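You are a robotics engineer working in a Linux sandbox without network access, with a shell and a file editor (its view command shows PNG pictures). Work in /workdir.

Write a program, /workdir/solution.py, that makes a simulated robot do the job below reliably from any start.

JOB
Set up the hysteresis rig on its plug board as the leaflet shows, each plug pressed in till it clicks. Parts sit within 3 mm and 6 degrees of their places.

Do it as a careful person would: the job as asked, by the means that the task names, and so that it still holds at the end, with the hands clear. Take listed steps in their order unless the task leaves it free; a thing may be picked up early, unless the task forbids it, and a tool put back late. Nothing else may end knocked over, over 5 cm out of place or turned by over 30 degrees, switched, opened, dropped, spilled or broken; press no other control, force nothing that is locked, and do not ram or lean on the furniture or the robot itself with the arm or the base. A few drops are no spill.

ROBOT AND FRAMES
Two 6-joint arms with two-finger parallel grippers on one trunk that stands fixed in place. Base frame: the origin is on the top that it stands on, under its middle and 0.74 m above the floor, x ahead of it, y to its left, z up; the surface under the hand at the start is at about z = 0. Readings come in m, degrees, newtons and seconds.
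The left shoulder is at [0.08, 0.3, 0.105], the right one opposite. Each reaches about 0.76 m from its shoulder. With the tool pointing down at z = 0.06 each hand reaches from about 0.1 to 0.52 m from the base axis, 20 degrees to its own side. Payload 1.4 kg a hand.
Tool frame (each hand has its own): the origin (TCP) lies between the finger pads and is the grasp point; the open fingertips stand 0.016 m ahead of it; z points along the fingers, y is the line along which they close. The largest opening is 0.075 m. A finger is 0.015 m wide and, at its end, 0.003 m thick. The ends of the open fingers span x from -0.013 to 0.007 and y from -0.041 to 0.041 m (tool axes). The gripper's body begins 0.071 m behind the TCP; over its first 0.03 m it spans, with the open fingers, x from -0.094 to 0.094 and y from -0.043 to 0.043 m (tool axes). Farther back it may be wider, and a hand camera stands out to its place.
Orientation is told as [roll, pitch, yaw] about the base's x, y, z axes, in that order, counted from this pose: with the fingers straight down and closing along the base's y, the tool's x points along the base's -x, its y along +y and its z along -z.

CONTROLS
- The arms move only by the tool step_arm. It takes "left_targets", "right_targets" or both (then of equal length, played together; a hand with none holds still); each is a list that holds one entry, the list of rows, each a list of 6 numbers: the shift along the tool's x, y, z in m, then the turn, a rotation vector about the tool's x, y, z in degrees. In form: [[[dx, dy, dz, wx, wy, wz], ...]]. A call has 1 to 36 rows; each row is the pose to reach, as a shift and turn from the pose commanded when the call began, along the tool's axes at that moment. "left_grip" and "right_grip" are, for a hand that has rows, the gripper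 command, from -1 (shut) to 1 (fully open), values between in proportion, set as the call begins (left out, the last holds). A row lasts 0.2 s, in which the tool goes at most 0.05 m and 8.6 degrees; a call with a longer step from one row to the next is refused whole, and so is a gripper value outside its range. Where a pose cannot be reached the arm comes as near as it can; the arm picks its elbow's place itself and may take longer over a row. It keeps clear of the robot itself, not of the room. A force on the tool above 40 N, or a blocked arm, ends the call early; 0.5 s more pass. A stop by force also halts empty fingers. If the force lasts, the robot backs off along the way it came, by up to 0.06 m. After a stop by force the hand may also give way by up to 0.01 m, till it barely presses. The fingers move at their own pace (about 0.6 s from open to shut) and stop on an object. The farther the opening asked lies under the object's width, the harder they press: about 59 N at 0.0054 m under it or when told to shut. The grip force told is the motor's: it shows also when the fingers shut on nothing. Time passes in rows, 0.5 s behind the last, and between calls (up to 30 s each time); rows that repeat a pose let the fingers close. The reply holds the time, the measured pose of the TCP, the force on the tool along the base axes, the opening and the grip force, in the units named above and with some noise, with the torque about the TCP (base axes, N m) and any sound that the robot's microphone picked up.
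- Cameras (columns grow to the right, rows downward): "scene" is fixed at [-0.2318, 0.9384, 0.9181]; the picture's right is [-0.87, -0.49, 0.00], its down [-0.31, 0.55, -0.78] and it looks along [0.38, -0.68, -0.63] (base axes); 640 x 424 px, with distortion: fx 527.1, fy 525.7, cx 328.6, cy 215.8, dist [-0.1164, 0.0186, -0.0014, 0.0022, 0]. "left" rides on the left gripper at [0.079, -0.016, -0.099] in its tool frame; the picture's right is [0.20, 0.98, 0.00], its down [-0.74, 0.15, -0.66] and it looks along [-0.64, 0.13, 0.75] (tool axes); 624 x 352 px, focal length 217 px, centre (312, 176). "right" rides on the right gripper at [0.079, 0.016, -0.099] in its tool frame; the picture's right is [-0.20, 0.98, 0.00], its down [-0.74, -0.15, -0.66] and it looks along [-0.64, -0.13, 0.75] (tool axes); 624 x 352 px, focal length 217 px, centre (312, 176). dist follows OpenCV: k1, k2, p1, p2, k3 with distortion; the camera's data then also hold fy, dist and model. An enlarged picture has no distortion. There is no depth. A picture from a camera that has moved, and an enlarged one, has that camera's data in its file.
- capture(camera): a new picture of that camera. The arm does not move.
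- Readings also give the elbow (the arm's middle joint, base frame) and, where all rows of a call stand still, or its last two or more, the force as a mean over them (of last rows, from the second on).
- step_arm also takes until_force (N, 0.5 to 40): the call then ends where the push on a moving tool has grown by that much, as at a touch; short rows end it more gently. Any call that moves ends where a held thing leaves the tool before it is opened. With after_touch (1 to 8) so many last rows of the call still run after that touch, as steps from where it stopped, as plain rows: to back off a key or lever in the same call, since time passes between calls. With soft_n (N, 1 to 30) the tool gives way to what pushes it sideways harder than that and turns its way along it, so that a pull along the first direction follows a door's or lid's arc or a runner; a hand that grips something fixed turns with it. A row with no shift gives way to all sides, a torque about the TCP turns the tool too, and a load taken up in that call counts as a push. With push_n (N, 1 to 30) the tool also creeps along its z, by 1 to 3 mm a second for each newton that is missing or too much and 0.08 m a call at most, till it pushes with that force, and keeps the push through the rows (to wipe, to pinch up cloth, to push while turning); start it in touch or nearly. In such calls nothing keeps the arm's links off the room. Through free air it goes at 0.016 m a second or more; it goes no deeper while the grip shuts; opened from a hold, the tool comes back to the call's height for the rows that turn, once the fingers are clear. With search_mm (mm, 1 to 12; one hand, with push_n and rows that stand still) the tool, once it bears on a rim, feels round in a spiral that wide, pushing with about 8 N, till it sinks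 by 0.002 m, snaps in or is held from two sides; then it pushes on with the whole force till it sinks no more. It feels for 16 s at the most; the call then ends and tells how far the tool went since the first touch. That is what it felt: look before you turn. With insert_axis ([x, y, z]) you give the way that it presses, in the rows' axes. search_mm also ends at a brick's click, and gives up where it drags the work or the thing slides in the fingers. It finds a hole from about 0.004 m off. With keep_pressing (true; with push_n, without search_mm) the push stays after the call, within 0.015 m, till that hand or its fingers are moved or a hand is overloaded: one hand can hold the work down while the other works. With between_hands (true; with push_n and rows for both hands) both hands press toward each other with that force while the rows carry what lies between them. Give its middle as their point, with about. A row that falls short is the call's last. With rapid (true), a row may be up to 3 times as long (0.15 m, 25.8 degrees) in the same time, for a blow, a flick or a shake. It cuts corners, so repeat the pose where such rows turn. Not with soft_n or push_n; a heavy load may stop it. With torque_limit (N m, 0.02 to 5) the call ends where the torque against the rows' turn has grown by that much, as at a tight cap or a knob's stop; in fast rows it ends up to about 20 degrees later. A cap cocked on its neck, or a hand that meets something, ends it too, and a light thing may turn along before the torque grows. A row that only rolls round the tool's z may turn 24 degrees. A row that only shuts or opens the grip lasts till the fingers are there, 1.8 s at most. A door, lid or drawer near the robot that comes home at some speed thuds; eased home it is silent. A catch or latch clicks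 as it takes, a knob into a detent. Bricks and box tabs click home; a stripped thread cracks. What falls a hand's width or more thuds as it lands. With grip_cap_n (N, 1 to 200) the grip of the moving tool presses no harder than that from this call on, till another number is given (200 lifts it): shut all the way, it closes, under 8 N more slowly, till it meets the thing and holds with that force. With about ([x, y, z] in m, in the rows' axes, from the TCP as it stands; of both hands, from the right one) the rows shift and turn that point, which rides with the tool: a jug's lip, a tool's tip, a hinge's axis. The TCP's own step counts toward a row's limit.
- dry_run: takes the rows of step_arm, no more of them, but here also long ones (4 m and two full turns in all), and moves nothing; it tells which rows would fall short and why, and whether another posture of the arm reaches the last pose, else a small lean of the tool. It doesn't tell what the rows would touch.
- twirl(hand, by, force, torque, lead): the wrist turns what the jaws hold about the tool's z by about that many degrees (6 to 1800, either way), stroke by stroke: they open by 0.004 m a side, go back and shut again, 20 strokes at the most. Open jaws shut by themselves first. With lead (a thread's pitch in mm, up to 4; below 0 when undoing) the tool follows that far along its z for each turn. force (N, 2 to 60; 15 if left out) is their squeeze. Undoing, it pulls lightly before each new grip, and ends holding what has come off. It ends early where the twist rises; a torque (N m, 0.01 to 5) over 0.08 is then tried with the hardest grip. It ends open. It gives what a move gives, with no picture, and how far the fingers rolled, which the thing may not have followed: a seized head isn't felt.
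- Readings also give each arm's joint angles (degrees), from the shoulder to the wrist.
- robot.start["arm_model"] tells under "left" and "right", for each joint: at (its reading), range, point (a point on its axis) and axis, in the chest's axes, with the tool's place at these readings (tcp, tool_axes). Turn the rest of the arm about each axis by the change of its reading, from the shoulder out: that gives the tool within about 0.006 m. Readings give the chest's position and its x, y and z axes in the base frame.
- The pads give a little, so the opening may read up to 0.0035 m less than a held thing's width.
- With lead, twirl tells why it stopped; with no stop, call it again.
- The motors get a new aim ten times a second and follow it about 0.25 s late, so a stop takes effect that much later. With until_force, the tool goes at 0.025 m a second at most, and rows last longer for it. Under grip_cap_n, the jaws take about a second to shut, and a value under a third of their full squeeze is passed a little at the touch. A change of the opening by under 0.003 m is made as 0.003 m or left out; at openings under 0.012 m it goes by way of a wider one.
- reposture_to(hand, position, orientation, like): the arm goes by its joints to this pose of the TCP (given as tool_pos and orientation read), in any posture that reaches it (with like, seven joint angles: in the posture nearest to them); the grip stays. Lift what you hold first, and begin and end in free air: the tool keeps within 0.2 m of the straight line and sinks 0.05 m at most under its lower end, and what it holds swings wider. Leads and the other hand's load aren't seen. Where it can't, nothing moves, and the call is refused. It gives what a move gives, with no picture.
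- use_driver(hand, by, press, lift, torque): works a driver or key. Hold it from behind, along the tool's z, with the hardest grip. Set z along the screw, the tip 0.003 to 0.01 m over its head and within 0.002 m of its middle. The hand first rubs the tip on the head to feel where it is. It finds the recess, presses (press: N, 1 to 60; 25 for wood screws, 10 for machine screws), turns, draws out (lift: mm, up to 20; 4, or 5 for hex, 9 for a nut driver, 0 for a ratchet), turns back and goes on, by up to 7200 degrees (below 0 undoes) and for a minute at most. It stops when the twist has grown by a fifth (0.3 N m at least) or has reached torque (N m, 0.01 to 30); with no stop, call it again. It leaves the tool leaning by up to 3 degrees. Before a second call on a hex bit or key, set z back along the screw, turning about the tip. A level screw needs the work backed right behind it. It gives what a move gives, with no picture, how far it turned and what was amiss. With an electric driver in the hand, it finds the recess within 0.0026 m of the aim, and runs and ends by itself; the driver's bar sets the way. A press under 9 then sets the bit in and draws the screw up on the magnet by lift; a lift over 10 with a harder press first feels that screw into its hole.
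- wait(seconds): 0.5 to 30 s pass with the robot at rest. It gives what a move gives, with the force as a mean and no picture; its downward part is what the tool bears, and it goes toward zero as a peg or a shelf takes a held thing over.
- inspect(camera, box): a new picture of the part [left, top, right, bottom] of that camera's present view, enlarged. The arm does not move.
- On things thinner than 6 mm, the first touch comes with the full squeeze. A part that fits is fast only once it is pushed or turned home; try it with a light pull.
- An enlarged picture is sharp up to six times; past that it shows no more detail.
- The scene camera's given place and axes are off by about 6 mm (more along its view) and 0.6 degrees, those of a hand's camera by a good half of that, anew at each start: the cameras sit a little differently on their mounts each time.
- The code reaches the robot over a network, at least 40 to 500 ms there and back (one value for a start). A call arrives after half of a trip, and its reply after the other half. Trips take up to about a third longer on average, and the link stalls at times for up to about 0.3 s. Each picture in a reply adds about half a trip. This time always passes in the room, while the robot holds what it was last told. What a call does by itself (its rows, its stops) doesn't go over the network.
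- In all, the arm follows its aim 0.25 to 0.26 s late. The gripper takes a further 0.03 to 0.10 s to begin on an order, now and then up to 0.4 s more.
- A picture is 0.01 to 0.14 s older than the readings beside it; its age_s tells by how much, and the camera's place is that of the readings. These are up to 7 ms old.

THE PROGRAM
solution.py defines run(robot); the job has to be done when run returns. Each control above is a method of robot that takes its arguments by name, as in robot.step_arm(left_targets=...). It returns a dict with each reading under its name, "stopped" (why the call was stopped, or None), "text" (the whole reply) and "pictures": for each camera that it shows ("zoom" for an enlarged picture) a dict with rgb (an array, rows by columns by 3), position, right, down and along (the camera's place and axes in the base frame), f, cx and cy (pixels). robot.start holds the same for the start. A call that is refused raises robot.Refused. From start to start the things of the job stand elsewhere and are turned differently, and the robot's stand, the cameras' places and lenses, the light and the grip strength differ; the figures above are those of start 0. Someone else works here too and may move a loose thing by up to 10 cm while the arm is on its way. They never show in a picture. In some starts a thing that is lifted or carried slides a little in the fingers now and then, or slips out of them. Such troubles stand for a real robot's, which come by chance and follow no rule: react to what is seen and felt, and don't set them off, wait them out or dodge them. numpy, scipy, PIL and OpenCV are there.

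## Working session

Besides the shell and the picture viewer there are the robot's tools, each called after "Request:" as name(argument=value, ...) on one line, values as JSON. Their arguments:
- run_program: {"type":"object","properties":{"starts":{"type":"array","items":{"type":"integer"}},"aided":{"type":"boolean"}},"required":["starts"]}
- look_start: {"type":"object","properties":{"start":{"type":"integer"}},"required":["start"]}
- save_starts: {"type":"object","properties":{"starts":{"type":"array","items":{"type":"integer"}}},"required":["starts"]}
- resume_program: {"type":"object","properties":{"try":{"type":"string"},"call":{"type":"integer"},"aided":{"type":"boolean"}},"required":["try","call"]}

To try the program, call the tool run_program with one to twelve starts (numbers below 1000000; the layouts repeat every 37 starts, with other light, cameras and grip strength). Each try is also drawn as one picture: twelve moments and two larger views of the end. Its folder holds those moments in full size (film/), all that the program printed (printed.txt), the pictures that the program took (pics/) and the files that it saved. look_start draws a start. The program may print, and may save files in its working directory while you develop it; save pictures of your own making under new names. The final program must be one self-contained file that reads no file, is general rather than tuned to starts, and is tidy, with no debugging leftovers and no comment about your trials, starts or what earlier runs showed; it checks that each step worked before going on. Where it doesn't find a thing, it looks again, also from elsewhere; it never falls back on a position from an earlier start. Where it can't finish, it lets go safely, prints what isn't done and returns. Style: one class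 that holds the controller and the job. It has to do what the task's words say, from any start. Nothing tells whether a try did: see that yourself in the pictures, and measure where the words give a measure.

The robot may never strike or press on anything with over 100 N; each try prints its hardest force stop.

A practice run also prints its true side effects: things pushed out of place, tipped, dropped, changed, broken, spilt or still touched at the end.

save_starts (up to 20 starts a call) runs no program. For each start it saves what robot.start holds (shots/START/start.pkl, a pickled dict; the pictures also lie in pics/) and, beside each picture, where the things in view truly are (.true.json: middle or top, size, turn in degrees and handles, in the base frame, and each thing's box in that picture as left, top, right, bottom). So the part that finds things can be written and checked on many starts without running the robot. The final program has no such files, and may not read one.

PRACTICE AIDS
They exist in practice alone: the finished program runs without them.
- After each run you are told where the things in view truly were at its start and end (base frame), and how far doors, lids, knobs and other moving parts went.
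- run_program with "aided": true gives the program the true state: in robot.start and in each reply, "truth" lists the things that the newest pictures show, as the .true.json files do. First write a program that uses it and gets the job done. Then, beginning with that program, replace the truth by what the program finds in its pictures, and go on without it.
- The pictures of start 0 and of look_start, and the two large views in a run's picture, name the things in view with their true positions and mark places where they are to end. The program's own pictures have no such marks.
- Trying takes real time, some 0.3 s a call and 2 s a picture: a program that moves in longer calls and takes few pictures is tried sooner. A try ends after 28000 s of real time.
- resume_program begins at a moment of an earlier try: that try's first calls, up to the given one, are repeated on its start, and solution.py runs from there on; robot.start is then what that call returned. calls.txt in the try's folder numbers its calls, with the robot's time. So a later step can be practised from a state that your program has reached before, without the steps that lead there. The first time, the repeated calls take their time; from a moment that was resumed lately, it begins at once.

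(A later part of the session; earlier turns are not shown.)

```bash
cd /workdir && cat src/a_geom.py src/b_shapes.py
```

```text
"""Sets up the hysteresis rig on its plug board.

Poses are 4 x 4 matrices in the table's frame, in metres; shapes are written in millimetres and angles in degrees.
"""
import itertools
from types import SimpleNamespace as Record

import cv2
import numpy as np
from scipy.spatial import ConvexHull
from scipy.spatial.transform import Rotation

MM = 1e-3
DEG = np.pi / 180
HANDS = ("left", "right")
SIDE = {"left": 1, "right": -1}
OTHER = {"left": "right", "right": "left"}


# ---------------------------------------------------------------- poses

def shift(x=0.0, y=0.0, z=0.0):
    pose = np.eye(4)
    pose[:3, 3] = x, y, z
    return pose


def turn(axis, degrees):
    """Rotation about axis 0, 1 or 2; an array of angles gives an array of poses."""
    angle = np.asarray(degrees, float) * DEG
    pose = np.zeros(angle.shape + (4, 4))
    i, j = (axis + 1) % 3, (axis + 2) % 3
    pose[..., axis, axis] = pose[..., 3, 3] = 1
    pose[..., i, i] = pose[..., j, j] = np.cos(angle)
    pose[..., j, i] = np.sin(angle)
    pose[..., i, j] = -np.sin(angle)
    return pose


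def inverse(pose):
    return np.linalg.inv(pose)


def pose_of(twist):
    """Pose from a shift and a rotation vector."""
    pose = shift(*twist[:3])
    pose[:3, :3] = cv2.Rodrigues(np.array(twist[3:], float))[0]
    return pose


def twist_of(pose):
    return np.r_[pose[:3, 3], Rotation.from_matrix(pose[:3, :3]).as_rotvec()]


def apart(a, b):
    """Distance and angle between two poses."""
    twist = twist_of(inverse(a) @ b)
    return np.linalg.norm(twist[:3]), np.linalg.norm(twist[3:]) / DEG


def carry(pose, points):
    return points @ np.swapaxes(pose[..., :3, :3], -1, -2) + pose[..., None, :3, 3]


def unit(vectors):
    return vectors / (np.linalg.norm(vectors, axis=-1, keepdims=True) + 1e-12)


def stiffness(millimetres, degrees):
    """Information matrix of a pose from its standard deviations, given for all axes or for each."""
    return np.diag(np.r_[np.ones(3) * millimetres * MM, np.ones(3) * degrees * DEG] ** -2.0)


def loosened(information, slack):
    """What is left of a measurement's information when its viewpoint has this slack (an information matrix)."""
    return information - information @ np.linalg.solve(information + slack, information)


DOWN = turn(1, 180)


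# ---------------------------------------------------------------- the arms

UPPER_ARM, FOREARM, FOREARM_BEND, WRIST, HAND, CRANK = 0.264, 0.2523, 13.77, 0.0739, 0.1666, 0.043
JOINT_LOW = np.array([-100, -85, 8, -88, -88, -118.0])
JOINT_HIGH = np.array([100, 110, 170, 88, 88, 118.0])
LINK_MASSES = ((1, 1.2, 0.13), (2, 1.0, 0.125), (3, 0.45, 0.06), (4, 0.4, 0.03), (5, 0.7, 0.075))


def arm_root(hand):
    return np.array([0.06, 0.3 * SIDE[hand], 0.105])


def link_poses(hand, joints):
    """Poses of the six links and of the tool."""
    q = np.moveaxis(np.asarray(joints, float), -1, 0)
    steps = (shift(*arm_root(hand)) @ turn(2, q[0]), shift(x=0.02) @ turn(1, q[1]),
             shift(z=UPPER_ARM) @ turn(1, q[2] - FOREARM_BEND), shift(z=FOREARM) @ turn(1, q[3] + FOREARM_BEND),
             shift(z=WRIST) @ turn(0, q[4]), turn(2, -q[5]), shift(CRANK, 0, HAND))
    return list(itertools.accumulate(steps, np.matmul))


def forward(hand, joints):
    return link_poses(hand, joints)[-1]


def backward(hand, tool):
    """Joint angles for one tool pose or many; NaN where the arm is too short."""
    wrist = tool[..., :3, 3] - HAND * tool[..., :3, 2] - CRANK * tool[..., :3, 0] - arm_root(hand)
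    swing = np.arctan2(wrist[..., 1], wrist[..., 0]) / DEG
    local = turn(2, -swing) @ tool
    lean = -np.arcsin(np.clip(local[..., 1, 2], -1, 1)) / DEG
    pitch = np.arctan2(local[..., 0, 2], local[..., 2, 2]) % (2 * np.pi)
    rest = turn(0, -lean) @ turn(1, -pitch / DEG) @ local
    roll = -np.arctan2(rest[..., 1, 0], rest[..., 0, 0]) / DEG
    out = np.hypot(wrist[..., 0], wrist[..., 1]) - 0.02 - WRIST * np.sin(pitch)
    up = wrist[..., 2] - WRIST * np.cos(pitch)
    cosine = (out ** 2 + up ** 2 - UPPER_ARM ** 2 - FOREARM ** 2) / (2 * UPPER_ARM * FOREARM)
    bend = np.arccos(np.where(abs(cosine) < 1, cosine, np.nan))
    shoulder = (np.arctan2(out, up) - np.arctan2(FOREARM * np.sin(bend), UPPER_ARM + FOREARM * np.cos(bend))) / DEG
    elbow = bend / DEG + FOREARM_BEND
    return np.stack([swing, shoulder, elbow, pitch / DEG - shoulder - elbow, lean, roll], -1)


def joint_room(joints):
    """Degrees left to the nearest joint limit; a nearly straight elbow counts as one."""
    room = np.minimum(joints - JOINT_LOW, JOINT_HIGH - joints)
    room[..., 2] = np.minimum(room[..., 2], joints[..., 2] - FOREARM_BEND - 14)
    return np.nan_to_num(room.min(-1), nan=-99)


def gravity_torques(hand, joints):
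    links = link_poses(hand, joints)
    torques = np.zeros(np.shape(joints))
    for joint, column in ((1, 1), (2, 1), (3, 1), (4, 0)):
        axis = links[joint][..., :3, column]
        for link, mass, along in LINK_MASSES[joint - 1:]:
            lever = links[link][..., :3, 3] + along * links[link][..., :3, 2] - links[joint][..., :3, 3]
            torques[..., joint] += 9.81 * mass * (axis[..., 1] * lever[..., 0] - axis[..., 0] * lever[..., 1])
    return torques


# ---------------------------------------------------------------- shapes

TABLE_COLOUR = np.array([0.86, 1.0, 0.945])
# Tones are redness, yellowness and brightness, once the camera's colour cast is taken out.
PALETTE = {"table": [(-0.14, -0.02, 0.78), (-0.14, -0.02, 0.55), (-0.15, 0, 0.36)],
           "white": [(0, 0.01, 1), (0, 0, 0.75), (0.01, 0.02, 0.56), (0.07, 0.13, 0.55)],
           "dark": [(-0.01, -0.03, 0.15), (-0.03, -0.06, 0.38), (0.1, 0.2, 0.16), (-0.09, 0, 0.2), (0.04, 0.08, 0.27)],
           "wood": [(0.12, 0.26, 0.92), (0.17, 0.36, 0.85), (0.17, 0.36, 0.6), (0.16, 0.33, 0.4)],
           "yellow": [(0.1, 0.6, 0.85), (0.14, 0.9, 0.8), (0.2, 1.3, 0.6), (0.12, 0.8, 0.45), (0.22, 1.1, 0.45)],
           "orange": [(0.45, 0.55, 0.9), (0.58, 0.8, 0.85), (0.67, 1, 0.6), (0.56, 0.75, 0.5), (0.38, 0.53, 0.5), (0.42, 0.5, 0.25)],
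           "green": [(-0.4, 0.05, 0.7), (-0.65, 0.1, 0.5), (-0.45, 0.27, 0.3), (-0.4, 0.1, 0.35)],
           "red": [(0.6, 0.28, 0.85), (0.85, 0.47, 0.75), (1, 0.6, 0.55), (0.72, 0.42, 0.4)],
           "blue": [(-0.22, -0.45, 0.8), (-0.4, -0.75, 0.75), (-0.3, -0.6, 0.35)]}
LABEL = {name: index for index, name in enumerate([*PALETTE, "unseen", "metal", "paper"])}
CORNERS = np.array(list(itertools.product((-1, 1), repeat=3)), float)
OUTLINE, CREASE, DARK_INSIDE, DARK_LINE = range(4)


def convex(points):
    """A convex solid as its corners and outward planes."""
    points = np.array(points, float)
    return Record(corners=points, planes=np.unique(ConvexHull(points).equations.round(6), axis=0))


def placed(solids, pose):
    back = inverse(pose)
    return [Record(corners=carry(pose, s.corners), planes=s.planes @ back) for s in solids]


def clearance(points, solids):
    """How far each point lies outside of the nearest solid (a lower bound, negative inside)."""
    result = np.full(points.shape[:-1], 1.0)
    low, high = points.reshape(-1, 3).min(0) - 0.03, points.reshape(-1, 3).max(0) + 0.03
    for solid in solids:
        a, b = solid.corners.min(0), solid.corners.max(0)
        if (a > high).any() or (b < low).any():
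            continue
        near = ((points > a - 0.03) & (points < b + 0.03)).all(-1)
        result[near] = np.minimum(result[near], (points[near] @ solid.planes[:, :3].T + solid.planes[:, 3]).max(-1))
    return result


def hidden(eye, points, solids, margin=0.0, short=0.0):
    """Which points cannot be seen from the eye; the solids grow by margin and the sight lines stop short."""
    result = np.zeros(len(points), bool)
    rays = points - eye
    length = np.linalg.norm(rays, axis=1)
    rays = rays / length[:, None]
    for solid in solids:
        middle = solid.corners.mean(0)
        radius = np.linalg.norm(solid.corners - middle, axis=1).max() + 2 * max(margin, 0)
        along = rays @ (middle - eye)
        near = np.flatnonzero(((middle - eye) @ (middle - eye) - along ** 2 < radius ** 2)
                              & (along - radius < length) & ~result)
        if len(near):
            height = solid.planes[:, :3] @ eye + solid.planes[:, 3] - margin
            slope = rays[near] @ solid.planes[:, :3].T + 1e-12
            enter = np.where(slope < 0, -height / slope, 0.004).max(1)
            leave = np.where(slope > 0, -height / slope, 9).min(1)
            result[near] = enter < np.minimum(leave, length[near] - short)
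    return result


def stroke(path, kind, step=4.0):
    """Marks along a printed line or colour border; the dark side of a border is on the left."""
    marks = []
    for a, b in zip(np.array(path[:-1], float), np.array(path[1:], float)):
        count = max(1, round(np.linalg.norm(b - a) / step))
        marks += [np.r_[(a + (b - a) * (i + 0.5) / count) * MM, unit(b - a), kind] for i in range(count)]
    return marks


def dot(x, y, z, radius):
    return [np.r_[np.array([x + radius * np.cos(a), y + radius * np.sin(a), z]) * MM, -np.sin(a), np.cos(a), 0, DARK_INSIDE]
            for a in np.arange(8) * np.pi / 4]


def spread_out(points, count):
    """The indices of so many of the points, as far from one another as can be."""
    chosen, distance = [], np.full(len(points), 9.0)
    for _ in range(count):
        chosen.append(distance.argmax())
        distance = np.minimum(distance, np.linalg.norm(points - points[chosen[-1]], axis=1))
    return np.array(chosen)


def build(blocks, marks=(), step=2.5, probed_above=-99):
    """A shape from blocks (x0, x1, y0, y1, z0, z1, edge radius, colour) and marks printed on faces that look up."""
    spans = np.sort(np.array([b[:6] for b in blocks], float).reshape(-1, 3, 2), axis=2) * MM
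    middles, halves = spans.mean(2), (spans[..., 1] - spans[..., 0]) / 2
    solids = [convex(m + h * CORNERS) for m, h in zip(middles, halves)]
    edges, colours = [], []
    for middle, half, block in zip(middles, halves, blocks):
        radius = block[6] * MM
        for axis, s, t in itertools.product(range(3), (-1, 1), (-1, 1)):
            along, a, b = np.eye(3)[axis], s * np.eye(3)[(axis + 1) % 3], t * np.eye(3)[(axis + 2) % 3]
            length = 2 * (half[axis] - radius)
            count = round(length / (step * MM))
            for i in range(count):
                point = middle + (a + b) * half + along * length * ((i + 0.5) / count - 0.5)
                probes = point + 0.2 * MM * np.array([a - b, b - a, a + b])
                if (abs(probes[:, None] - middles) < halves).all(2).any():
                    continue
                edges.append(np.r_[point - (a + b) * radius, along, a, b, radius])
                colours.append(LABEL[block[7]])
    edges, colours = np.array(edges), np.array(colours)
    outward = edges[:, 6:9] + edges[:, 9:12]
    skin = edges[:, :3] + outward * edges[:, 12:]
    plain = colours == colours[0]
    probes = np.flatnonzero(plain & (skin[:, 2] > probed_above * MM))
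    probes = probes[spread_out(skin[probes], 36)]
    return Record(solids=solids, edges=edges, colours=colours, marks=np.array(marks).reshape(-1, 7), skin=skin,
                  outline=np.concatenate([skin[spread_out(skin, 70)]] + [s.corners for s in solids]),
                  inner=skin[probes] - outward[probes] * 1.5 * MM, outer=skin[probes] + outward[probes] * 3.5 * MM,
                  half=np.ptp(skin[plain], axis=0) / 2, middle=(skin[plain].min(0) + skin[plain].max(0)) / 2)


BOARD_TOP, BLOCK_TOP, TRAY_TOP = 26, 20, 8
SOCKETS = {"link": [(-92, 40), (92, 40), (-60, -52), (0, -52), (60, -52)],
           "white": [(-140, 40)], "yellow": [(-120, -52)], "orange": [(140, 40)], "green": [(120, -52)]}
COILS = {"red": -34, "blue": 34}
CRADLE_Y = 40
BLOCK_SOCKETS = list(itertools.product((-52, 0, 52), (-66, 0, 66)))


def board_shape():
    z = BOARD_TOP
    blocks = [(-165, 165, -95, 95, 10, z, 0, "white")]
    wires = [[(-116, -61.5), (-64, -61.5)], [(-56, -61.5), (-4, -61.5)], [(4, -42.5), (56, -42.5)], [(64, -61.5), (116, -61.5)]]
    marks = []
    for s in (-1, 1):
        blocks += [(s * 44.7, s * 49.5, 24.5, 55.5, z, 38, 0, "dark"), (s * 14, s * 44.7, 24.5, 29.3, z, 38, 0, "dark"),
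                   (s * 14, s * 44.7, 50.7, 55.5, z, 38, 0, "dark")]
        wires += [[(s * x, y) for x, y in wire] for wire in (
            [(140, 54), (140, 72), (157, 72), (157, -15), (120, -15), (120, -38)], [(88, 49.5), (56, 49.5)],
            [(136, 30.5), (96, 30.5)], [(34, 18), (34, -5), (60, -5), (60, -38)])]
    for wire in wires:
        marks += stroke([(x, y, z) for x, y in wire], DARK_LINE)
    for x, y in sum(SOCKETS.values(), []):
        marks += dot(x, y - 9.5, z, 2.1) + dot(x, y + 9.5, z, 2.1)
    return build(blocks, marks, step=5)


def block_shape():
    marks = [m for x, y in BLOCK_SOCKETS for d in (-9.5, 9.5) for m in dot(x, y + d, BLOCK_TOP, 2.3)]
    return build([(-85, 85, -105, 105, 0, BLOCK_TOP, 1, "wood")], marks, step=5)


def plug_shape(colour):
    pins = [(-2, 2, y - 2, y + 2, -14, 0, 1.9, "metal") for y in (-9.5, 9.5)]
    bar = [(-1.15, 1.15, -10.8, 10.8, 27.8, 28.05, 0, "white")] if colour == "dark" else []
    return build([(-8.87, 8.87, -17.9, 17.9, 0, 27.8, 2.3, colour)] + pins + bar, step=2)


def coil_shape(colour):
    blocks = []
    for z0, z1, outer, tint in ((-20, -16.6, 21.5, colour), (-16.6, 16.6, 20.3, "metal"), (16.6, 20, 21.5, colour)):
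        for s in (-1, 1):
            blocks += [(-outer, outer, s * 10.6, s * outer, z0, z1, 0, tint), (s * 10.6, s * outer, -10.6, 10.6, z0, z1, 0, tint)]
    return build(blocks, probed_above=19)


def core_shape():
    return build([(-44, 44, -10, 10, 0, 20, 0.4, "dark")] + [(s * 24, s * 44, -10, 10, 20, 70, 0.4, "dark") for s in (-1, 1)])


def yoke_shape():
    blocks = [(-44, 44, -10, 10, 0, 20, 0.4, "dark")]
    for s in (-1, 1):
        blocks += [(s * 44, s * 47.8, -13.8, 13.8, -7, 12, 0.7, "dark")]
        blocks += [(s * 26, s * 44, t * 10, t * 13.8, -7, 12, 0.7, "dark") for t in (-1, 1)]
    return build(blocks)


def leaflet_shape():
    lines = [[(x, -145, 0), (x, 118, 0)] for x in (-103, -2, 100)] + [[(-203, y, 0), (200, y, 0)] for y in (-13.5, 118.5)]
    return build([(-212, 212, -152.5, 152.5, -4, 0, 0, "white")], sum((stroke(line, DARK_LINE, 12) for line in lines), []), step=8)


SHAPES = {"board": board_shape(), "leaflet": leaflet_shape(), "block": block_shape(), "tray": build([(-85, 85, -105, 105, 0, TRAY_TOP, 2.8, "wood")], step=5),
          "link": plug_shape("dark"), "core": core_shape(), "yoke": yoke_shape(),
          **{colour: plug_shape(colour) for colour in ("white", "yellow", "orange", "green")},
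          **{colour: coil_shape(colour) for colour in ("red", "blue")}}


def finger_solids(side):
    """A finger whose pad lies at y = 0, from its cross-sections (z, back edge, thickness)."""
    sections = ((16, -5, 3), (-14, -32, 8), (-38, -57, 17.5), (-53, -94, 23), (-69, -94, 25))
    return [convex([np.array([x, side * y, z]) * MM for z, back, thick in pair for x in (back, 7) for y in (0, thick)])
            for pair in zip(sections, sections[1:])]


def cuboid(x0, x1, y0, y1, z0, z1):
    return convex(np.array(list(itertools.product((x0, x1), (y0, y1), (z0, z1)))) * MM)


FINGERS = {side: finger_solids(side) for side in (-1, 1)}
PALM = [cuboid(-94, 7, -43, 43, -90, -60), cuboid(-94, -14, -29, 29, -195, -90)]
CAMERA = {hand: [cuboid(68, 97, -16 * s - 14, -16 * s + 14, -123, -94)] for hand, s in SIDE.items()}
STALK = {hand: [cuboid(-14, 68, -8 * s - 12, -8 * s + 12, -124, -104)] for hand, s in SIDE.items()}


def gripper_solids(width):
    return placed(FINGERS[-1], shift(y=-width / 2)) + placed(FINGERS[1], shift(y=width / 2)) + PALM
```

```bash
cd /workdir && cat src/c_vision.py src/d_calib.py
```

```text
# ---------------------------------------------------------------- pictures and colours

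TONE_LOW, TONE_STEP, TONE_COUNT = np.array([-1, -1.2, 0]), np.array([0.02, 0.04, 0.04]), (115, 75, 32)


def label_table():
    tones = TONE_LOW + TONE_STEP * (np.moveaxis(np.indices(TONE_COUNT), 0, -1) + 0.5)
    distances = [np.min([(((tones - tone) / (0.06, 0.09, 0.14)) ** 2).sum(-1) for tone in own], 0) for own in PALETTE.values()]
    return np.argmin(distances, 0).astype(np.uint8)


LABEL_TABLE = label_table()


def labelled(rgb, cast):
    colours = cv2.GaussianBlur(rgb.astype(np.float32), (0, 0), 1.0) / cast.astype(np.float32)
    colours *= 0.8 / max(np.percentile(colours[::4, ::4].max(2), 88), 120)
    red, green, blue = np.moveaxis(np.log(colours + 0.04), 2, 0)
    tones = red - green, (red + green) / 2 - blue, colours.max(2)
    return LABEL_TABLE[tuple(np.clip((tone - low) / step, 0, count - 1).astype(int)
                             for tone, low, step, count in zip(tones, TONE_LOW, TONE_STEP, TONE_COUNT))]


def colour_cast(views):
    """The camera's cast, from the commonest greenish colour where the table is."""
    spots = np.mgrid[0.1:0.5:0.01, -0.5:0.5:0.01, 0:1].reshape(3, -1).T
    colours = []
    for view in views:
        pixels, depth = project(view, carry(inverse(view.pose), spots))
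        colours.append(sample(view.blurred, pixels[None])[0, in_picture(view, pixels) & (depth > 0.1)])
    colours = np.concatenate(colours) + 1.0
    ratios = (colours / colours[:, 1:2])[colours[:, 1] > 100]
    ratios = ratios[(abs(ratios - TABLE_COLOUR) < 0.13).all(1)]
    trials = ratios[::len(ratios) // 200 + 1]
    near = abs(ratios - trials[:, None]).max(2) < 0.02
    return ratios[near[near.sum(1).argmax()]].mean(0) / TABLE_COLOUR


def paint(view, solids, margin):
    """Marks the pixels that these solids cover as unseen."""
    mask = np.zeros_like(view.labels)
    for solid in solids:
        pixels, depth = project(view, carry(inverse(view.pose), solid.corners))
        if depth.min() > 0.02:
            cv2.fillConvexPoly(mask, cv2.convexHull(pixels.round().astype(np.int32)), 1)
    size = 2 * round(margin * view.f / 0.12) + 1
    view.labels[cv2.dilate(mask, np.ones((size, size), np.uint8)) > 0] = LABEL["unseen"]


def labels_at(view, pixels):
    height, width = view.labels.shape
    column, row = np.moveaxis(np.clip(pixels, -1, 9999).round().astype(int), -1, 0)
    inside = (column >= 0) & (column < width) & (row >= 0) & (row < height)
    return np.where(inside, view.labels[row % height, column % width], LABEL["unseen"])


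# ---------------------------------------------------------------- fitting shapes to pictures

GRAZING = 0.22  # A face seen flatter than this mirrors what lies behind it, so that its far edge does not show.
SWELLING = 0.15 * MM


def project(view, points):
    """Pixels and depths of points given in the camera's frame."""
    depth = np.maximum(points[..., 2], 1e-3)
    return points[..., :2] / depth[..., None] * view.f + view.centre, depth


def sample(image, pixels):
    flat = pixels.reshape(-1, pixels.shape[-2], 2).astype(np.float32)
    values = cv2.remap(image, flat, None, cv2.INTER_LINEAR, borderMode=cv2.BORDER_REPLICATE)
    return values.reshape(pixels.shape[:-1] + image.shape[2:])


def in_picture(view, pixels, border=3):
    return (pixels > border).all(-1) & (pixels < np.array(view.image.shape[1::-1]) - 1 - border).all(-1)


def features(view, shape, pose, obstacles):
    """The edges and marks of a shape that this view shows: points, directions, outward normals (shape's frame), kinds."""
    relative = inverse(view.pose) @ pose
    eye = inverse(relative)[:3, 3]
    point, along, a, b, radius = np.split(shape.edges, (3, 6, 9, 12), axis=1)
    sight = unit(eye - point)
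    face_a, face_b = (sight * a).sum(1), (sight * b).sum(1)
    outline = face_a * face_b < 0
    normal = unit(np.cross(along, sight))
    normal *= np.sign((normal * (a + b)).sum(1, keepdims=True))
    crease = unit(a * np.where(face_a < GRAZING, 4, 1)[:, None] + b * np.where(face_b < GRAZING, 4, 1)[:, None])
    point = point + radius * np.where(outline[:, None], normal, crease)
    keep = np.maximum(face_a, face_b) > GRAZING
    marks = shape.marks[unit(eye - shape.marks[:, :3])[:, 2] > 0.3]
    found = Record(point=np.r_[point[keep], marks[:, :3]], along=np.r_[along[keep], marks[:, 3:6]],
                   normal=np.r_[normal[keep], np.cross(marks[:, 3:6], (0, 0, 1))],
                   kind=np.r_[np.where(outline, OUTLINE, CREASE)[keep], marks[:, 6]],
                   colour=np.r_[shape.colours[keep], np.full(len(marks), shape.colours[0])])
    pixels, depth = project(view, carry(relative, found.point))
    keep = in_picture(view, pixels) & (depth > 0.03)
    beside = found.point + found.normal * 0.3 * MM * (found.kind == OUTLINE)[:, None]
    keep[keep] = ~hidden(eye, beside[keep], shape.solids, -0.1 * MM, 3 * MM * (radius.max() > 0))
    keep[keep] = ~hidden(view.pose[:3, 3], carry(pose, found.point[keep]), obstacles, 0.7 * MM, 4 * MM)
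    return Record(**{name: values[keep] for name, values in vars(found).items()})


def match(view, found, relative, reach):
    """Looks for each feature within reach of where it should be: where it is, across which direction, and how clearly."""
    pixels, depth = project(view, carry(relative, found.point))
    tangent = unit(project(view, carry(relative, found.point + found.along * 0.1 * MM))[0] - pixels)
    across = tangent[:, ::-1] * (1, -1)
    outward = project(view, carry(relative, found.point + found.normal * 0.1 * MM))[0] - pixels
    across *= np.where((across * outward).sum(1) < 0, -1, 1)[:, None]
    span = max(2.0, reach * view.f / np.median(depth))
    step = max(0.6, span / 12)
    count = int(np.ceil(span / step))
    offsets = np.arange(-count - 4, count + 5) * step
    line = pixels[:, None] + offsets[:, None] * across[:, None]
    image = view.image if step < 1.5 else view.blurred
    profile = sum(sample(image, line + k * max(step, 1) * tangent[:, None]) / 765 for k in (-1, 0, 1))
    grey = profile.mean(2)
    level = 2 * grey.mean(1, keepdims=True) + 0.25
    slope = (profile[:, 4:-2] - profile[:, 2:-4]) / level[..., None]
    kind = found.kind[:, None]
    response = np.where(kind == DARK_LINE, (np.minimum(grey[:, :-6], grey[:, 6:]) * 0.5 + (grey[:, :-6] + grey[:, 6:]) / 4
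                                            - grey[:, 3:-3]) / level,
                        np.where(kind == DARK_INSIDE, slope.mean(2), np.sqrt((slope ** 2).mean(2))))
    strength = response[:, 1:-1] * ((response[:, 1:-1] >= response[:, :-2]) & (response[:, 1:-1] > response[:, 2:]))
    strength = np.maximum(strength, 0)
    alike = labels_at(view, line) == found.colour[:, None]
    plain = (found.kind != OUTLINE)[:, None] | (found.colour == LABEL["metal"])[:, None]
    inside, outside = alike[:, :-8] | plain, alike[:, 8:] & ~plain
    preference = np.where(inside, np.where(outside, 0.4, 1), 0.15)
    best = (np.sqrt(strength * preference) * np.exp(-0.5 * (offsets[4:-4] / span) ** 2)).argmax(1)
    rows = np.arange(len(best))
    low, peak, high = (response[rows, best + k] for k in range(3))
    offset = offsets[4:-4][best] + step * np.clip((high - low) / (2 * (2 * peak - low - high) + 1e-9), -0.5, 0.5)
    pixels = pixels + offset[:, None] * across
    around = (labels_at(view, pixels + 30 * outward) == found.colour) & (labels_at(view, pixels - 80 * outward) == found.colour)
    fitting = np.where(found.kind >= DARK_INSIDE, 0.1 + 0.9 * around, 0.4 + 0.6 * inside[rows, best])
    clear = np.clip((strength[rows, best] - 0.008) / 0.03, 0, 1) * in_picture(view, pixels, 1) * fitting
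    return Record(point=found.point, pixel=pixels, across=across, clear=clear, edge=found.kind <= CREASE,
                  weight=np.where((found.kind == CREASE) | (found.colour == LABEL["metal"]), 0.4, 1.0))


def normal_equations(view, matches, relative, tolerance):
    """Information, gradient and share of agreeing matches for a small motion of the shape in its own frame."""
    camera = carry(relative, matches.point)
    pixels, depth = project(view, camera)
    scale = depth / view.f
    error = ((matches.pixel - pixels) * matches.across).sum(1) * scale
    push = np.c_[matches.across, -(matches.across * camera[:, :2]).sum(1) / depth] @ relative[:3, :3]
    jacobian = np.c_[push, np.cross(matches.point, push)]
    noise = np.hypot(0.15 * MM, 0.3 * scale)
    agree = matches.clear * np.maximum(0, 1 - (error / np.maximum(tolerance, 4 * noise)) ** 2) ** 2
    weight = agree * matches.weight / noise ** 2 * min(1, 40 / len(error))
    # Light and blur move all of a shape's edges in or out alike, so its size tells little about its distance.
    common = weight * matches.edge / np.sqrt(weight @ matches.edge + SWELLING ** -2)
    weighted = jacobian.T * weight - np.outer(common @ jacobian, common)
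    return weighted @ jacobian, weighted @ error, agree @ matches.weight, matches.weight.sum()


def fit(views, shape, pose, prior, reaches, obstacles=(), slack=None, anchor=None):
    """Moves a shape until its edges lie on those of the pictures.

    prior is the information about the anchor pose (the first pose if none is given), reaches are the search ranges
    of the rounds in millimetres, and slack is the information about each view's own pose.
    """
    anchor = pose if anchor is None else anchor
    information, agreeing, total, seen_from = np.zeros((6, 6)), 0, 0, None
    tracks = [Record(view=view, back=inverse(view.pose), play=np.zeros(6)) for view in views]
    for reach in reaches:
        if seen_from is None or apart(seen_from, pose)[0] > 2 * MM or apart(seen_from, pose)[1] > 3:
            seen_from = pose
            for track in tracks:
                track.found = features(track.view, shape, pose, list(obstacles) + track.view.obstacles)
            showing = [track for track in tracks if len(track.found.point) > 5]
        for track in showing:
            track.matches = match(track.view, track.found, track.back @ pose @ pose_of(track.play), reach * MM)
        for tolerance in (1.4, 0.7):
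            information, gradient, agreeing, total = np.zeros((6, 6)), np.zeros(6), 0, 0
            for track in showing:
                h, g, good, count = normal_equations(track.view, track.matches, track.back @ pose @ pose_of(track.play),
                                                     tolerance * reach * MM)
                if slack is not None:
                    track.h, track.g = h, g + h @ track.play
                    h, g = loosened(h, slack), track.g - h @ np.linalg.solve(h + slack, track.g)
                information, gradient, agreeing, total = information + h, gradient + g, agreeing + good, total + count
            step = np.linalg.solve(information + prior, gradient + prior @ twist_of(inverse(pose) @ anchor))
            pose = pose @ pose_of(step)
            for track in showing if slack is not None else ():
                track.play = np.linalg.solve(track.h + slack, track.g - track.h @ step)
    return Record(pose=pose, information=information, count=total, score=agreeing / (total + 5))


def adjoint(pose):
    """Takes a small motion from the pose's own frame to the frame that it is given in."""
    rotation = pose[:3, :3]
    return np.block([[rotation, np.cross(pose[:3, 3], rotation.T).T], [np.zeros((3, 3)), rotation]])


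def colour_share(views, shape, pose, obstacles):
    """How much of the shape's visible surface has the shape's colour, and on how many points that rests."""
    points, own, count = carry(pose, shape.inner), 0, 0
    for view in views:
        labels = labels_at(view, project(view, carry(inverse(view.pose), points))[0])
        seen = (labels != LABEL["unseen"]) & ~hidden(view.pose[:3, 3], points, obstacles)
        seen &= ~hidden(view.pose[:3, 3], points, placed(shape.solids, pose), short=6 * MM)
        own, count = own + (labels[seen] == shape.colours[0]).sum(), count + seen.sum()
    return own / max(count, 1), count


def refit(view, shape, pose, frame, millimetres, degrees, obstacles, rng):
    """The best fit in one view near a pose that is known to so much along and about the frame's axes."""
    local = inverse(frame) @ pose
    information = stiffness(millimetres, degrees)
    prior = adjoint(local).T @ information @ adjoint(local)
    reach = np.clip(1.5 * np.max(millimetres), 2, 6)

    def merit(trial):
        step = twist_of(inverse(pose) @ trial.pose)
        return trial.score - 0.003 * step @ prior @ step

    trials = [fit([view], shape, pose, prior, (reach, 0.6 * reach, 1.5, 1), obstacles)]
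    while len(trials) < (6 if max(map(merit, trials)) > 0.6 else 30):
        start = frame @ pose_of(rng.normal(0, 1.1, 6) * np.diag(information) ** -0.5) @ local
        trials.append(fit([view], shape, start, prior, (min(reach, 3), 2, 1.5, 1), obstacles, anchor=pose))
    return max(trials, key=merit)


# ---------------------------------------------------------------- where the hands truly are

STAND_SPREAD = np.r_[5 * MM, 5 * MM, 5 * MM, 1.5 * DEG, 1.5 * DEG, 0.5 * DEG]
OFFSET_SPREAD = 2.0
SAG, SAG_SPREAD = np.array([0, 0.05, 0.06, 0.22, 0.9, 0]), np.array([0, 0.04, 0.05, 0.2, 0.5, 0])
MOUNT_SPREAD = np.r_[4 * MM, 4 * MM, 5 * MM, 0.35 * DEG, 0.35 * DEG, 0.35 * DEG]
ERROR_COUNT = 42


def arm_errors(errors, hand):
    """The stand's pose, the joints' offsets and sag, and the camera's shift, from errors counted in their spreads."""
    own = errors[6 + 18 * HANDS.index(hand):]
    return Record(hand=hand, stand=pose_of(errors[:6] * STAND_SPREAD), offset=own[:6] * OFFSET_SPREAD,
                  sag=SAG + own[6:12] * SAG_SPREAD, mount=pose_of(own[12:18] * MOUNT_SPREAD))


def true_links(arm, joints):
    """Where the links and the tool truly are at these joint readings."""
    return [arm.stand @ link for link in link_poses(arm.hand, joints + arm.offset + arm.sag * gravity_torques(arm.hand, joints))]


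def true_tool(arm, joints):
    return true_links(arm, joints)[-1]


def joints_for(arm, tool):
    """The joint readings at which the tool truly has this pose."""
    joints = backward(arm.hand, inverse(arm.stand) @ tool) - arm.offset
    return joints - arm.sag * gravity_torques(arm.hand, joints)


def calibrate(errors, slabs, sightings, mounts):
    """The errors and the slabs' places that best explain the sightings of the slabs."""
    names = list(slabs)
    groups = []
    for hand, name in itertools.product(HANDS, names):
        own = [s for s in sightings if (s.hand, s.name) == (hand, name)]
        if own:
            groups.append((hand, name, *(np.array([getattr(s, key) for s in own]) for key in ("joints", "seen", "root"))))

    def places(x):
        return {name: slabs[name] @ shift(*step[:2] * 0.1) @ turn(2, step[2] * 20)
                for name, step in zip(names, x[ERROR_COUNT:].reshape(-1, 3))}

    def misses(x):
        arms, place, result = {hand: arm_errors(x, hand) for hand in HANDS}, places(x), []
        for hand, name, joints, seen, root in groups:
            miss = inverse(place[name]) @ true_tool(arms[hand], joints) @ mounts[hand] @ arms[hand].mount @ seen
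            twist = np.c_[miss[:, :3, 3], (miss - miss.swapaxes(1, 2))[:, (2, 0, 1), (1, 2, 0)] / 2]
            result.append((root @ twist[..., None])[..., 0])
        return np.concatenate(result)

    x = np.r_[errors, np.zeros(3 * len(names))]
    for bound in (300, 30, 10, 5, 4, 4):
        miss = misses(x)
        weight = np.repeat(1 / (1 + (miss ** 2).sum(1) / bound ** 2), 6)
        jacobian = np.stack([(misses(x + step) - miss).ravel() * 1e3 for step in np.eye(len(x)) * 1e-3], 1)
        x = x - np.linalg.solve((jacobian.T * weight) @ jacobian + np.eye(len(x)), jacobian.T @ (weight * miss.ravel()) + x)
    return x[:ERROR_COUNT], places(x), np.linalg.norm(misses(x), axis=1)
```

```bash
cd /workdir && cat src/e_find.py
```

```text
# ---------------------------------------------------------------- finding things

CELL = 0.004
SURE, DOUBTFUL = 0.47, 0.2
PART_COUNTS = {"core": 1, "yoke": 1, "red": 1, "blue": 1, "orange": 1, "yellow": 1, "green": 1, "white": 1, "link": 5}
LEVELS = (0.009, 0.02, 0.032, 0.044)
FLOOR_PLAN = np.moveaxis(np.mgrid[0.1:0.62:CELL, -0.66:0.66:CELL], 0, -1)
UPRIGHTS = np.array([np.eye(4), turn(1, 180), turn(1, 90), turn(1, -90), turn(0, 90), turn(0, -90)])


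def tally(views, points, solids=(), paper=()):
    """How much the views see of each colour at each point; white that may be the paper behind it is kept apart."""
    counts = np.zeros((len(points), len(LABEL)), np.float32)
    for view in views:
        eye = view.pose[:3, 3]
        pixels, depth = project(view, carry(inverse(view.pose), points))
        label = labels_at(view, pixels)
        seen = np.flatnonzero((label != LABEL["unseen"]) & (depth > 0.05) & (depth < 0.7))
        seen = seen[~hidden(eye, points[seen], solids)]
        white = seen[label[seen] == LABEL["white"]]
        label[white[hidden(eye, 3 * points[white] - 2 * eye, paper, 4 * MM)]] = LABEL["paper"]
        counts[seen, label[seen]] += np.minimum(view.f / depth[seen] / 1200, 1)
    return counts


def slab_guesses(views, name, planes, yaws):
    """The likeliest places of a flat, plain rectangle whose top lies in one of the planes, best first."""
    cell, (half_x, half_y) = 0.007, SHAPES[name].half[:2]
    grid = np.moveaxis(np.mgrid[-0.75:0.75:cell, -0.75:0.75:cell, 0:1], 0, -1)[:, :, 0]
    patch = np.moveaxis(np.mgrid[-40:41, -40:41, 0:1], 0, -1)[:, :, 0] * cell
    guesses = []
    for plane in planes:
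        counts = tally(views, carry(plane, grid.reshape(-1, 3)))
        evidence = (counts[:, SHAPES[name].colours[0]] - counts[:, LABEL["table"]]) / (counts.sum(1) + 0.2)
        for yaw in yaws:
            beyond = (abs(carry(turn(2, -yaw), patch)[..., :2]) - (half_x, half_y)).max(2)
            template = np.where(beyond < 0, 1.0, -1.5 * (beyond < 0.028))
            score = cv2.filter2D(evidence.reshape(grid.shape[:2]), -1, template / (beyond < 0).sum(), borderType=cv2.BORDER_CONSTANT)
            if name == "leaflet":
                score[:, abs(grid[0, :, 1]) > 0.01] = -9
            for i, j in np.argwhere((score == cv2.dilate(score, np.ones((15, 15)))) & (score > 0.2)):
                guesses.append((score[i, j], plane @ shift(*grid[i, j]) @ turn(2, yaw) @ shift(z=-SHAPES[name].solids[0].corners[:, 2].max())))
    kept = []
    for _, pose in sorted(guesses, key=lambda guess: -guess[0]):
        if pose[0, 3] < (0.75 if name == "leaflet" else 0.5) and all(apart(pose, other)[0] > 0.12 for other in kept):
            kept.append(pose)
    return kept


def solids_of(slabs, parts):
    return ([solid for name, pose in slabs.items() for solid in placed(SHAPES[name].solids, pose)]
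            + [solid for part in parts for solid in placed(SHAPES[part.kind].solids, part.pose)])


def colour_map(views, slabs, parts):
    """For each colour, the share of the views that see it, in every cell of the table at a few heights."""
    paper = placed(SHAPES["board"].solids[:1], slabs["board"]) + placed(SHAPES["leaflet"].solids, slabs["leaflet"])
    points = np.concatenate([np.c_[FLOOR_PLAN.reshape(-1, 2), np.full(FLOOR_PLAN.size // 2, z)] for z in LEVELS])
    counts = tally(views, points, solids_of(slabs, parts), paper)
    total = counts.sum(1, keepdims=True) + 0.25
    shares = counts / total
    shares[:, LABEL["white"]] = counts[:, LABEL["white"]] / (total[:, 0] - 0.8 * counts[:, LABEL["paper"]])
    return Record(points=points, shares=shares)


def spots(colours, kind, taken):
    """The places where the colours suggest a part of this kind, likeliest first."""
    share = colours.shares[:, SHAPES[kind].colours[0]].copy()
    likely = np.flatnonzero(share > 0.2)
    if len(likely):
        share[likely[clearance(colours.points[likely], taken) < 4 * MM]] = 0
    share = share.reshape(len(LEVELS), *FLOOR_PLAN.shape[:2])
    size = SHAPES[kind].half.max() / CELL
    plan = np.minimum(share.max(0) / 0.8, 1) ** 3
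    inner, outer = cv2.GaussianBlur(plan, (0, 0), 0.55 * size), cv2.GaussianBlur(plan, (0, 0), 1.6 * size)
    score = inner - 1.3 * outer
    found = []
    for i, j in np.argwhere((score == cv2.dilate(score, np.ones((7, 7)))) & (score > 0.04)):
        column = share[:, max(i - 3, 0):i + 4, max(j - 3, 0):j + 4].sum((1, 2)) ** 4
        found.append((score[i, j], np.r_[FLOOR_PLAN[i, j], column @ LEVELS / (column.sum() + 1e-9)]))
    return [spot for _, spot in sorted(found, key=lambda entry: -entry[0])]


def best_views(views, point, solids, count):
    """The sharpest views of a point, each from another side."""
    ranked = []
    for view in views:
        pixel, depth = project(view, carry(inverse(view.pose), point[None]))
        if (0.06 < depth[0] < 0.7 and in_picture(view, pixel, 0.012 * view.f / depth[0])[0]
                and labels_at(view, pixel)[0] != LABEL["unseen"] and not hidden(view.pose[:3, 3], point[None], solids, 0, 0.012)[0]):
            ranked.append((view.f / depth[0], view))
    chosen = []
    for _, view in sorted(ranked, key=lambda entry: -entry[0]):
        if all(np.linalg.norm(view.pose[:3, 3] - other.pose[:3, 3]) > 0.01 for other in chosen):
            chosen.append(view)
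    return chosen[:count]


def ground_height(points, slabs):
    """The height of what lies under each point; the slabs' sides are taken as steep slopes."""
    height = np.zeros(points.shape[:-1])
    for name, top in (("tray", TRAY_TOP), ("block", BLOCK_TOP), ("board", BOARD_TOP)):
        inside = (SHAPES[name].half[:2] - abs(carry(inverse(slabs[name]), points)[..., :2])).min(-1)
        height = np.maximum(height, np.minimum(2 * (inside - 1.5 * MM), top * MM))
    return height


def plug_seats(slabs):
    """The poses of plugs pressed into the block's sockets and into the board's, each with the slab's name."""
    return [(name, slabs[name] @ shift(x * MM, y * MM, top * MM))
            for name, top, sockets in (("block", BLOCK_TOP, BLOCK_SOCKETS), ("board", BOARD_TOP, sum(SOCKETS.values(), [])))
            for x, y in sockets]


def unsteadiness(shape, pose, solids):
    """By how many millimetres a loose part in this pose would float, cut into something or overhang its support."""
    points = carry(pose, shape.skin)
    gaps = np.minimum(clearance(points, solids), points[:, 2])
    touching = points[gaps < max(gaps.min(), 0) + 2.5 * MM] - carry(pose, shape.middle[None])
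    overhanging = -(touching @ turn(2, np.arange(0, 360, 15))[:, :3, 0].T).max(0).min()
    return (max(abs(gaps.min()) - 1.5 * MM, 0) + max(overhanging - 2 * MM, 0)) / MM


def lookalikes(kind, pose):
    """Other poses in which the part fills much the same space."""
    middle = SHAPES[kind].middle
    turns = [turn(0, 180)] + [turn(0, 90), turn(0, -90)] * (kind in SOCKETS)
    if kind == "core":
        turns += [turn(1, 90), turn(1, -90)]
    return [pose @ shift(*middle) @ change @ shift(*-middle) for change in turns]


def recognise(views, kind, spot, slabs, solids, rng, hints=()):
    """The pose near this spot in which a part of this kind explains the pictures best, or None."""
    shape = SHAPES[kind]
    views = best_views(views, spot, solids, 6)
    if len(views) < 2:
        return None
    near = [s for s in solids if clearance(spot[None], [s])[0] < 0.05 or kind not in SOCKETS]
    own = np.isin(np.arange(len(LABEL)), [shape.colours[0], LABEL["unseen"]])
    distances = []
    for view in views:
        size = 2 * round(0.002 * view.f / np.linalg.norm(view.pose[:3, 3] - spot)) + 1
        inside = cv2.morphologyEx(own[view.labels].astype(np.uint8), cv2.MORPH_CLOSE, np.ones((size, size), np.uint8))
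        distances.append(np.pad(cv2.distanceTransform(1 - inside, cv2.DIST_L2, 3)[1:-1, 1:-1], 1))

    def mismatch(poses):
        """How badly the part would match the patch of its colour in the pictures: about 0 at best."""
        inner, outer, costs = carry(poses, shape.inner), carry(poses, shape.outer), []
        for view, distance in zip(views, distances):
            beyond = []
            for points in (inner, outer):
                pixels, depth = project(view, carry(inverse(view.pose), points))
                beyond.append(np.clip((sample(distance, pixels) - 1) * depth / view.f / (3 * MM), 0, 1))
            out = beyond[0] > 0.25
            beyond[0][out] = np.where(hidden(view.pose[:3, 3], inner[out], near), 0.25, beyond[0][out])
            costs.append(beyond[0].mean(1) + 0.6 * np.maximum(0.55 - beyond[1].mean(1), -0.05))
        return np.mean(np.sort(costs, axis=0)[:max(2, len(views) - 1)], axis=0)

    def scattered(poses, millimetres, yaw, tilt):
        """The poses shaken by about so much, and set down on the ground."""
        change = turn(2, rng.normal(0, yaw, len(poses)))
        for axis in (0, 1):
            change = change @ turn(axis, rng.normal(0, tilt, len(poses)) * (rng.random(len(poses)) < 0.5))
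        middles = carry(poses, shape.middle[None])[:, 0]
        poses = change @ poses
        poses[:, :3, 3] += middles + rng.normal(0, millimetres * MM, middles.shape) - carry(poses, shape.middle[None])[:, 0]
        points = carry(poses, shape.outline)
        poses[:, 2, 3] += (ground_height(points, slabs) - points[..., 2]).max(1)
        return poses

    def distinct(poses, count):
        kept, outlines = [], []
        for pose in poses[np.argsort(mismatch(poses))[:400]]:
            outline = carry(pose, shape.outline)
            if len(kept) < count and all(np.linalg.norm(outline[::4, None] - other, axis=2).min(1).max() > 9 * MM for other in outlines):
                kept.append(pose)
                outlines.append(outline)
        return np.array(kept)

    def tried(pose):
        found = fit(views, shape, pose, stiffness(3, 6), (4, 2.5, 1.5, 1), solids, stiffness(0.5, 0.3))
        misfit = mismatch(found.pose[None])[0] + min(unsteadiness(shape, found.pose, solids) / 25, 0.3)
        found.kind, found.on, found.merit = kind, None, found.score - misfit
        found.evidence = (found.merit - 0.15) * found.count ** 0.5
        return found

    count = 2400
    tilts = rng.normal(0, np.where(np.arange(count) % 2, 3, 35))
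    starts = (shift(*spot) @ turn(2, rng.uniform(0, 360, count)) @ turn(0, tilts) @ turn(2, 90 * rng.integers(0, 2, count))
              @ UPRIGHTS[rng.integers(0, 6, count)] @ shift(*-shape.middle))
    spread = 4 if kind in SOCKETS else 9
    poses = distinct(scattered(starts, spread, 0, 0), 12)
    for size, count in ((1, 8), (0.5, 5)):
        poses = distinct(np.r_[poses, scattered(np.repeat(poses, 60, 0), size * spread * 0.6, size * 12, size * 12)], count)
    best = max(map(tried, [*poses, *hints]), key=lambda trial: trial.evidence)
    others = [best.pose] + lookalikes(kind, best.pose) if best.merit > 0 else []
    return max([best, *map(tried, others)], key=lambda trial: trial.evidence)


def seated_plug(views, name, seat, solids):
    """The plug that the pictures show in this socket, or None."""
    inside = carry(seat, np.mgrid[-4:5:8, -12:13:6, 16:25:8].reshape(3, -1).T * MM)
    counts = tally(views, inside, solids).sum(0)
    kind = max(SOCKETS, key=lambda kind: counts[SHAPES[kind].colours[0]])
    if counts[SHAPES[kind].colours[0]] < 0.3 * counts.sum():
        return None
    found = fit(best_views(views, inside.mean(0), solids, 6), SHAPES[kind], seat, stiffness(0.4, 0.7), (3, 2, 1), solids, stiffness(0.7, 0.3))
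    found.kind, found.on, found.merit = kind, name, found.score + 0.1
    return found if found.score > 0.42 else None


def find_parts(views, colours, slabs, known, former, rng):
    """The parts that the pictures show besides the known ones; they are sought first where they formerly were."""
    def solids(things):
        return solids_of(slabs, known + things)

    def lacking(kind):
        return wanted[kind] - sum(thing.kind == kind and thing.merit > SURE for thing in found)

    wanted = {kind: count - sum(thing.kind == kind for thing in known) for kind, count in PART_COUNTS.items()}
    found = []
    for name, seat in plug_seats(slabs):
        if all(apart(seat, thing.pose)[0] > 0.02 for thing in known):
            plug = seated_plug(views, name, seat, solids(found))
            if plug and lacking(plug.kind) > 0:
                found.append(plug)
    for old in former:
        if lacking(old.kind) > 0 and all(np.linalg.norm(middle_of(old) - middle_of(other)) > 0.017 for other in known + found):
            thing = recognise(views, old.kind, middle_of(old), slabs, solids(found), rng, [old.pose])
            if thing and thing.merit > SURE:
                found.append(thing)
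    for attempt, kind in itertools.product(range(3), PART_COUNTS):
        if lacking(kind) <= 0:
            continue
        doubtful = [thing for thing in found if thing.kind == kind and thing.merit <= SURE]
        found = [thing for thing in found if thing.kind != kind or thing.merit > SURE]
        for spot in spots(colours, kind, solids(found))[:lacking(kind) + 3 + attempt]:
            thing = recognise(views, kind, spot, slabs, solids(found), rng) if lacking(kind) > 0 else None
            if thing and thing.merit > DOUBTFUL:
                (found if thing.merit > SURE else doubtful).append(thing)
        for thing in sorted(doubtful, key=lambda thing: -thing.merit):
            room = sum(other.kind == kind for other in found) < wanted[kind]
            if room and all(np.linalg.norm(middle_of(thing) - middle_of(other)) > 0.017 for other in found):
                found.append(thing)
    return found


def middle_of(thing):
    return carry(thing.pose, SHAPES[thing.kind].middle[None])[0]


def settled(kind, pose, slabs):
    """The pose set level on the ground if it nearly is; a coil counts as upright whichever end is up."""
    shape = SHAPES[kind]
    if kind in COILS and pose[2, 2] < -0.7:
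        pose = pose @ turn(0, 180)
    axis = abs(pose[2, :3]).argmax()
    lean = np.cross(pose[2, :3], np.eye(3)[axis] * np.sign(pose[2, axis]))
    level = pose @ shift(*shape.middle) @ pose_of(np.r_[0, 0, 0, -unit(lean) * np.arcsin(np.linalg.norm(lean))]) @ shift(*-shape.middle)
    points = carry(level, shape.outline)
    lowest = points[points[:, 2] < points[:, 2].min() + 2 * MM]
    ground = ground_height(lowest, slabs)
    rise = np.median(ground) - points[:, 2].min()
    if np.linalg.norm(lean) > 0.14 or abs(rise) > 4 * MM or (abs(ground - np.median(ground)) > MM).mean() > 0.2:
        return pose
    return shift(z=rise) @ level
```

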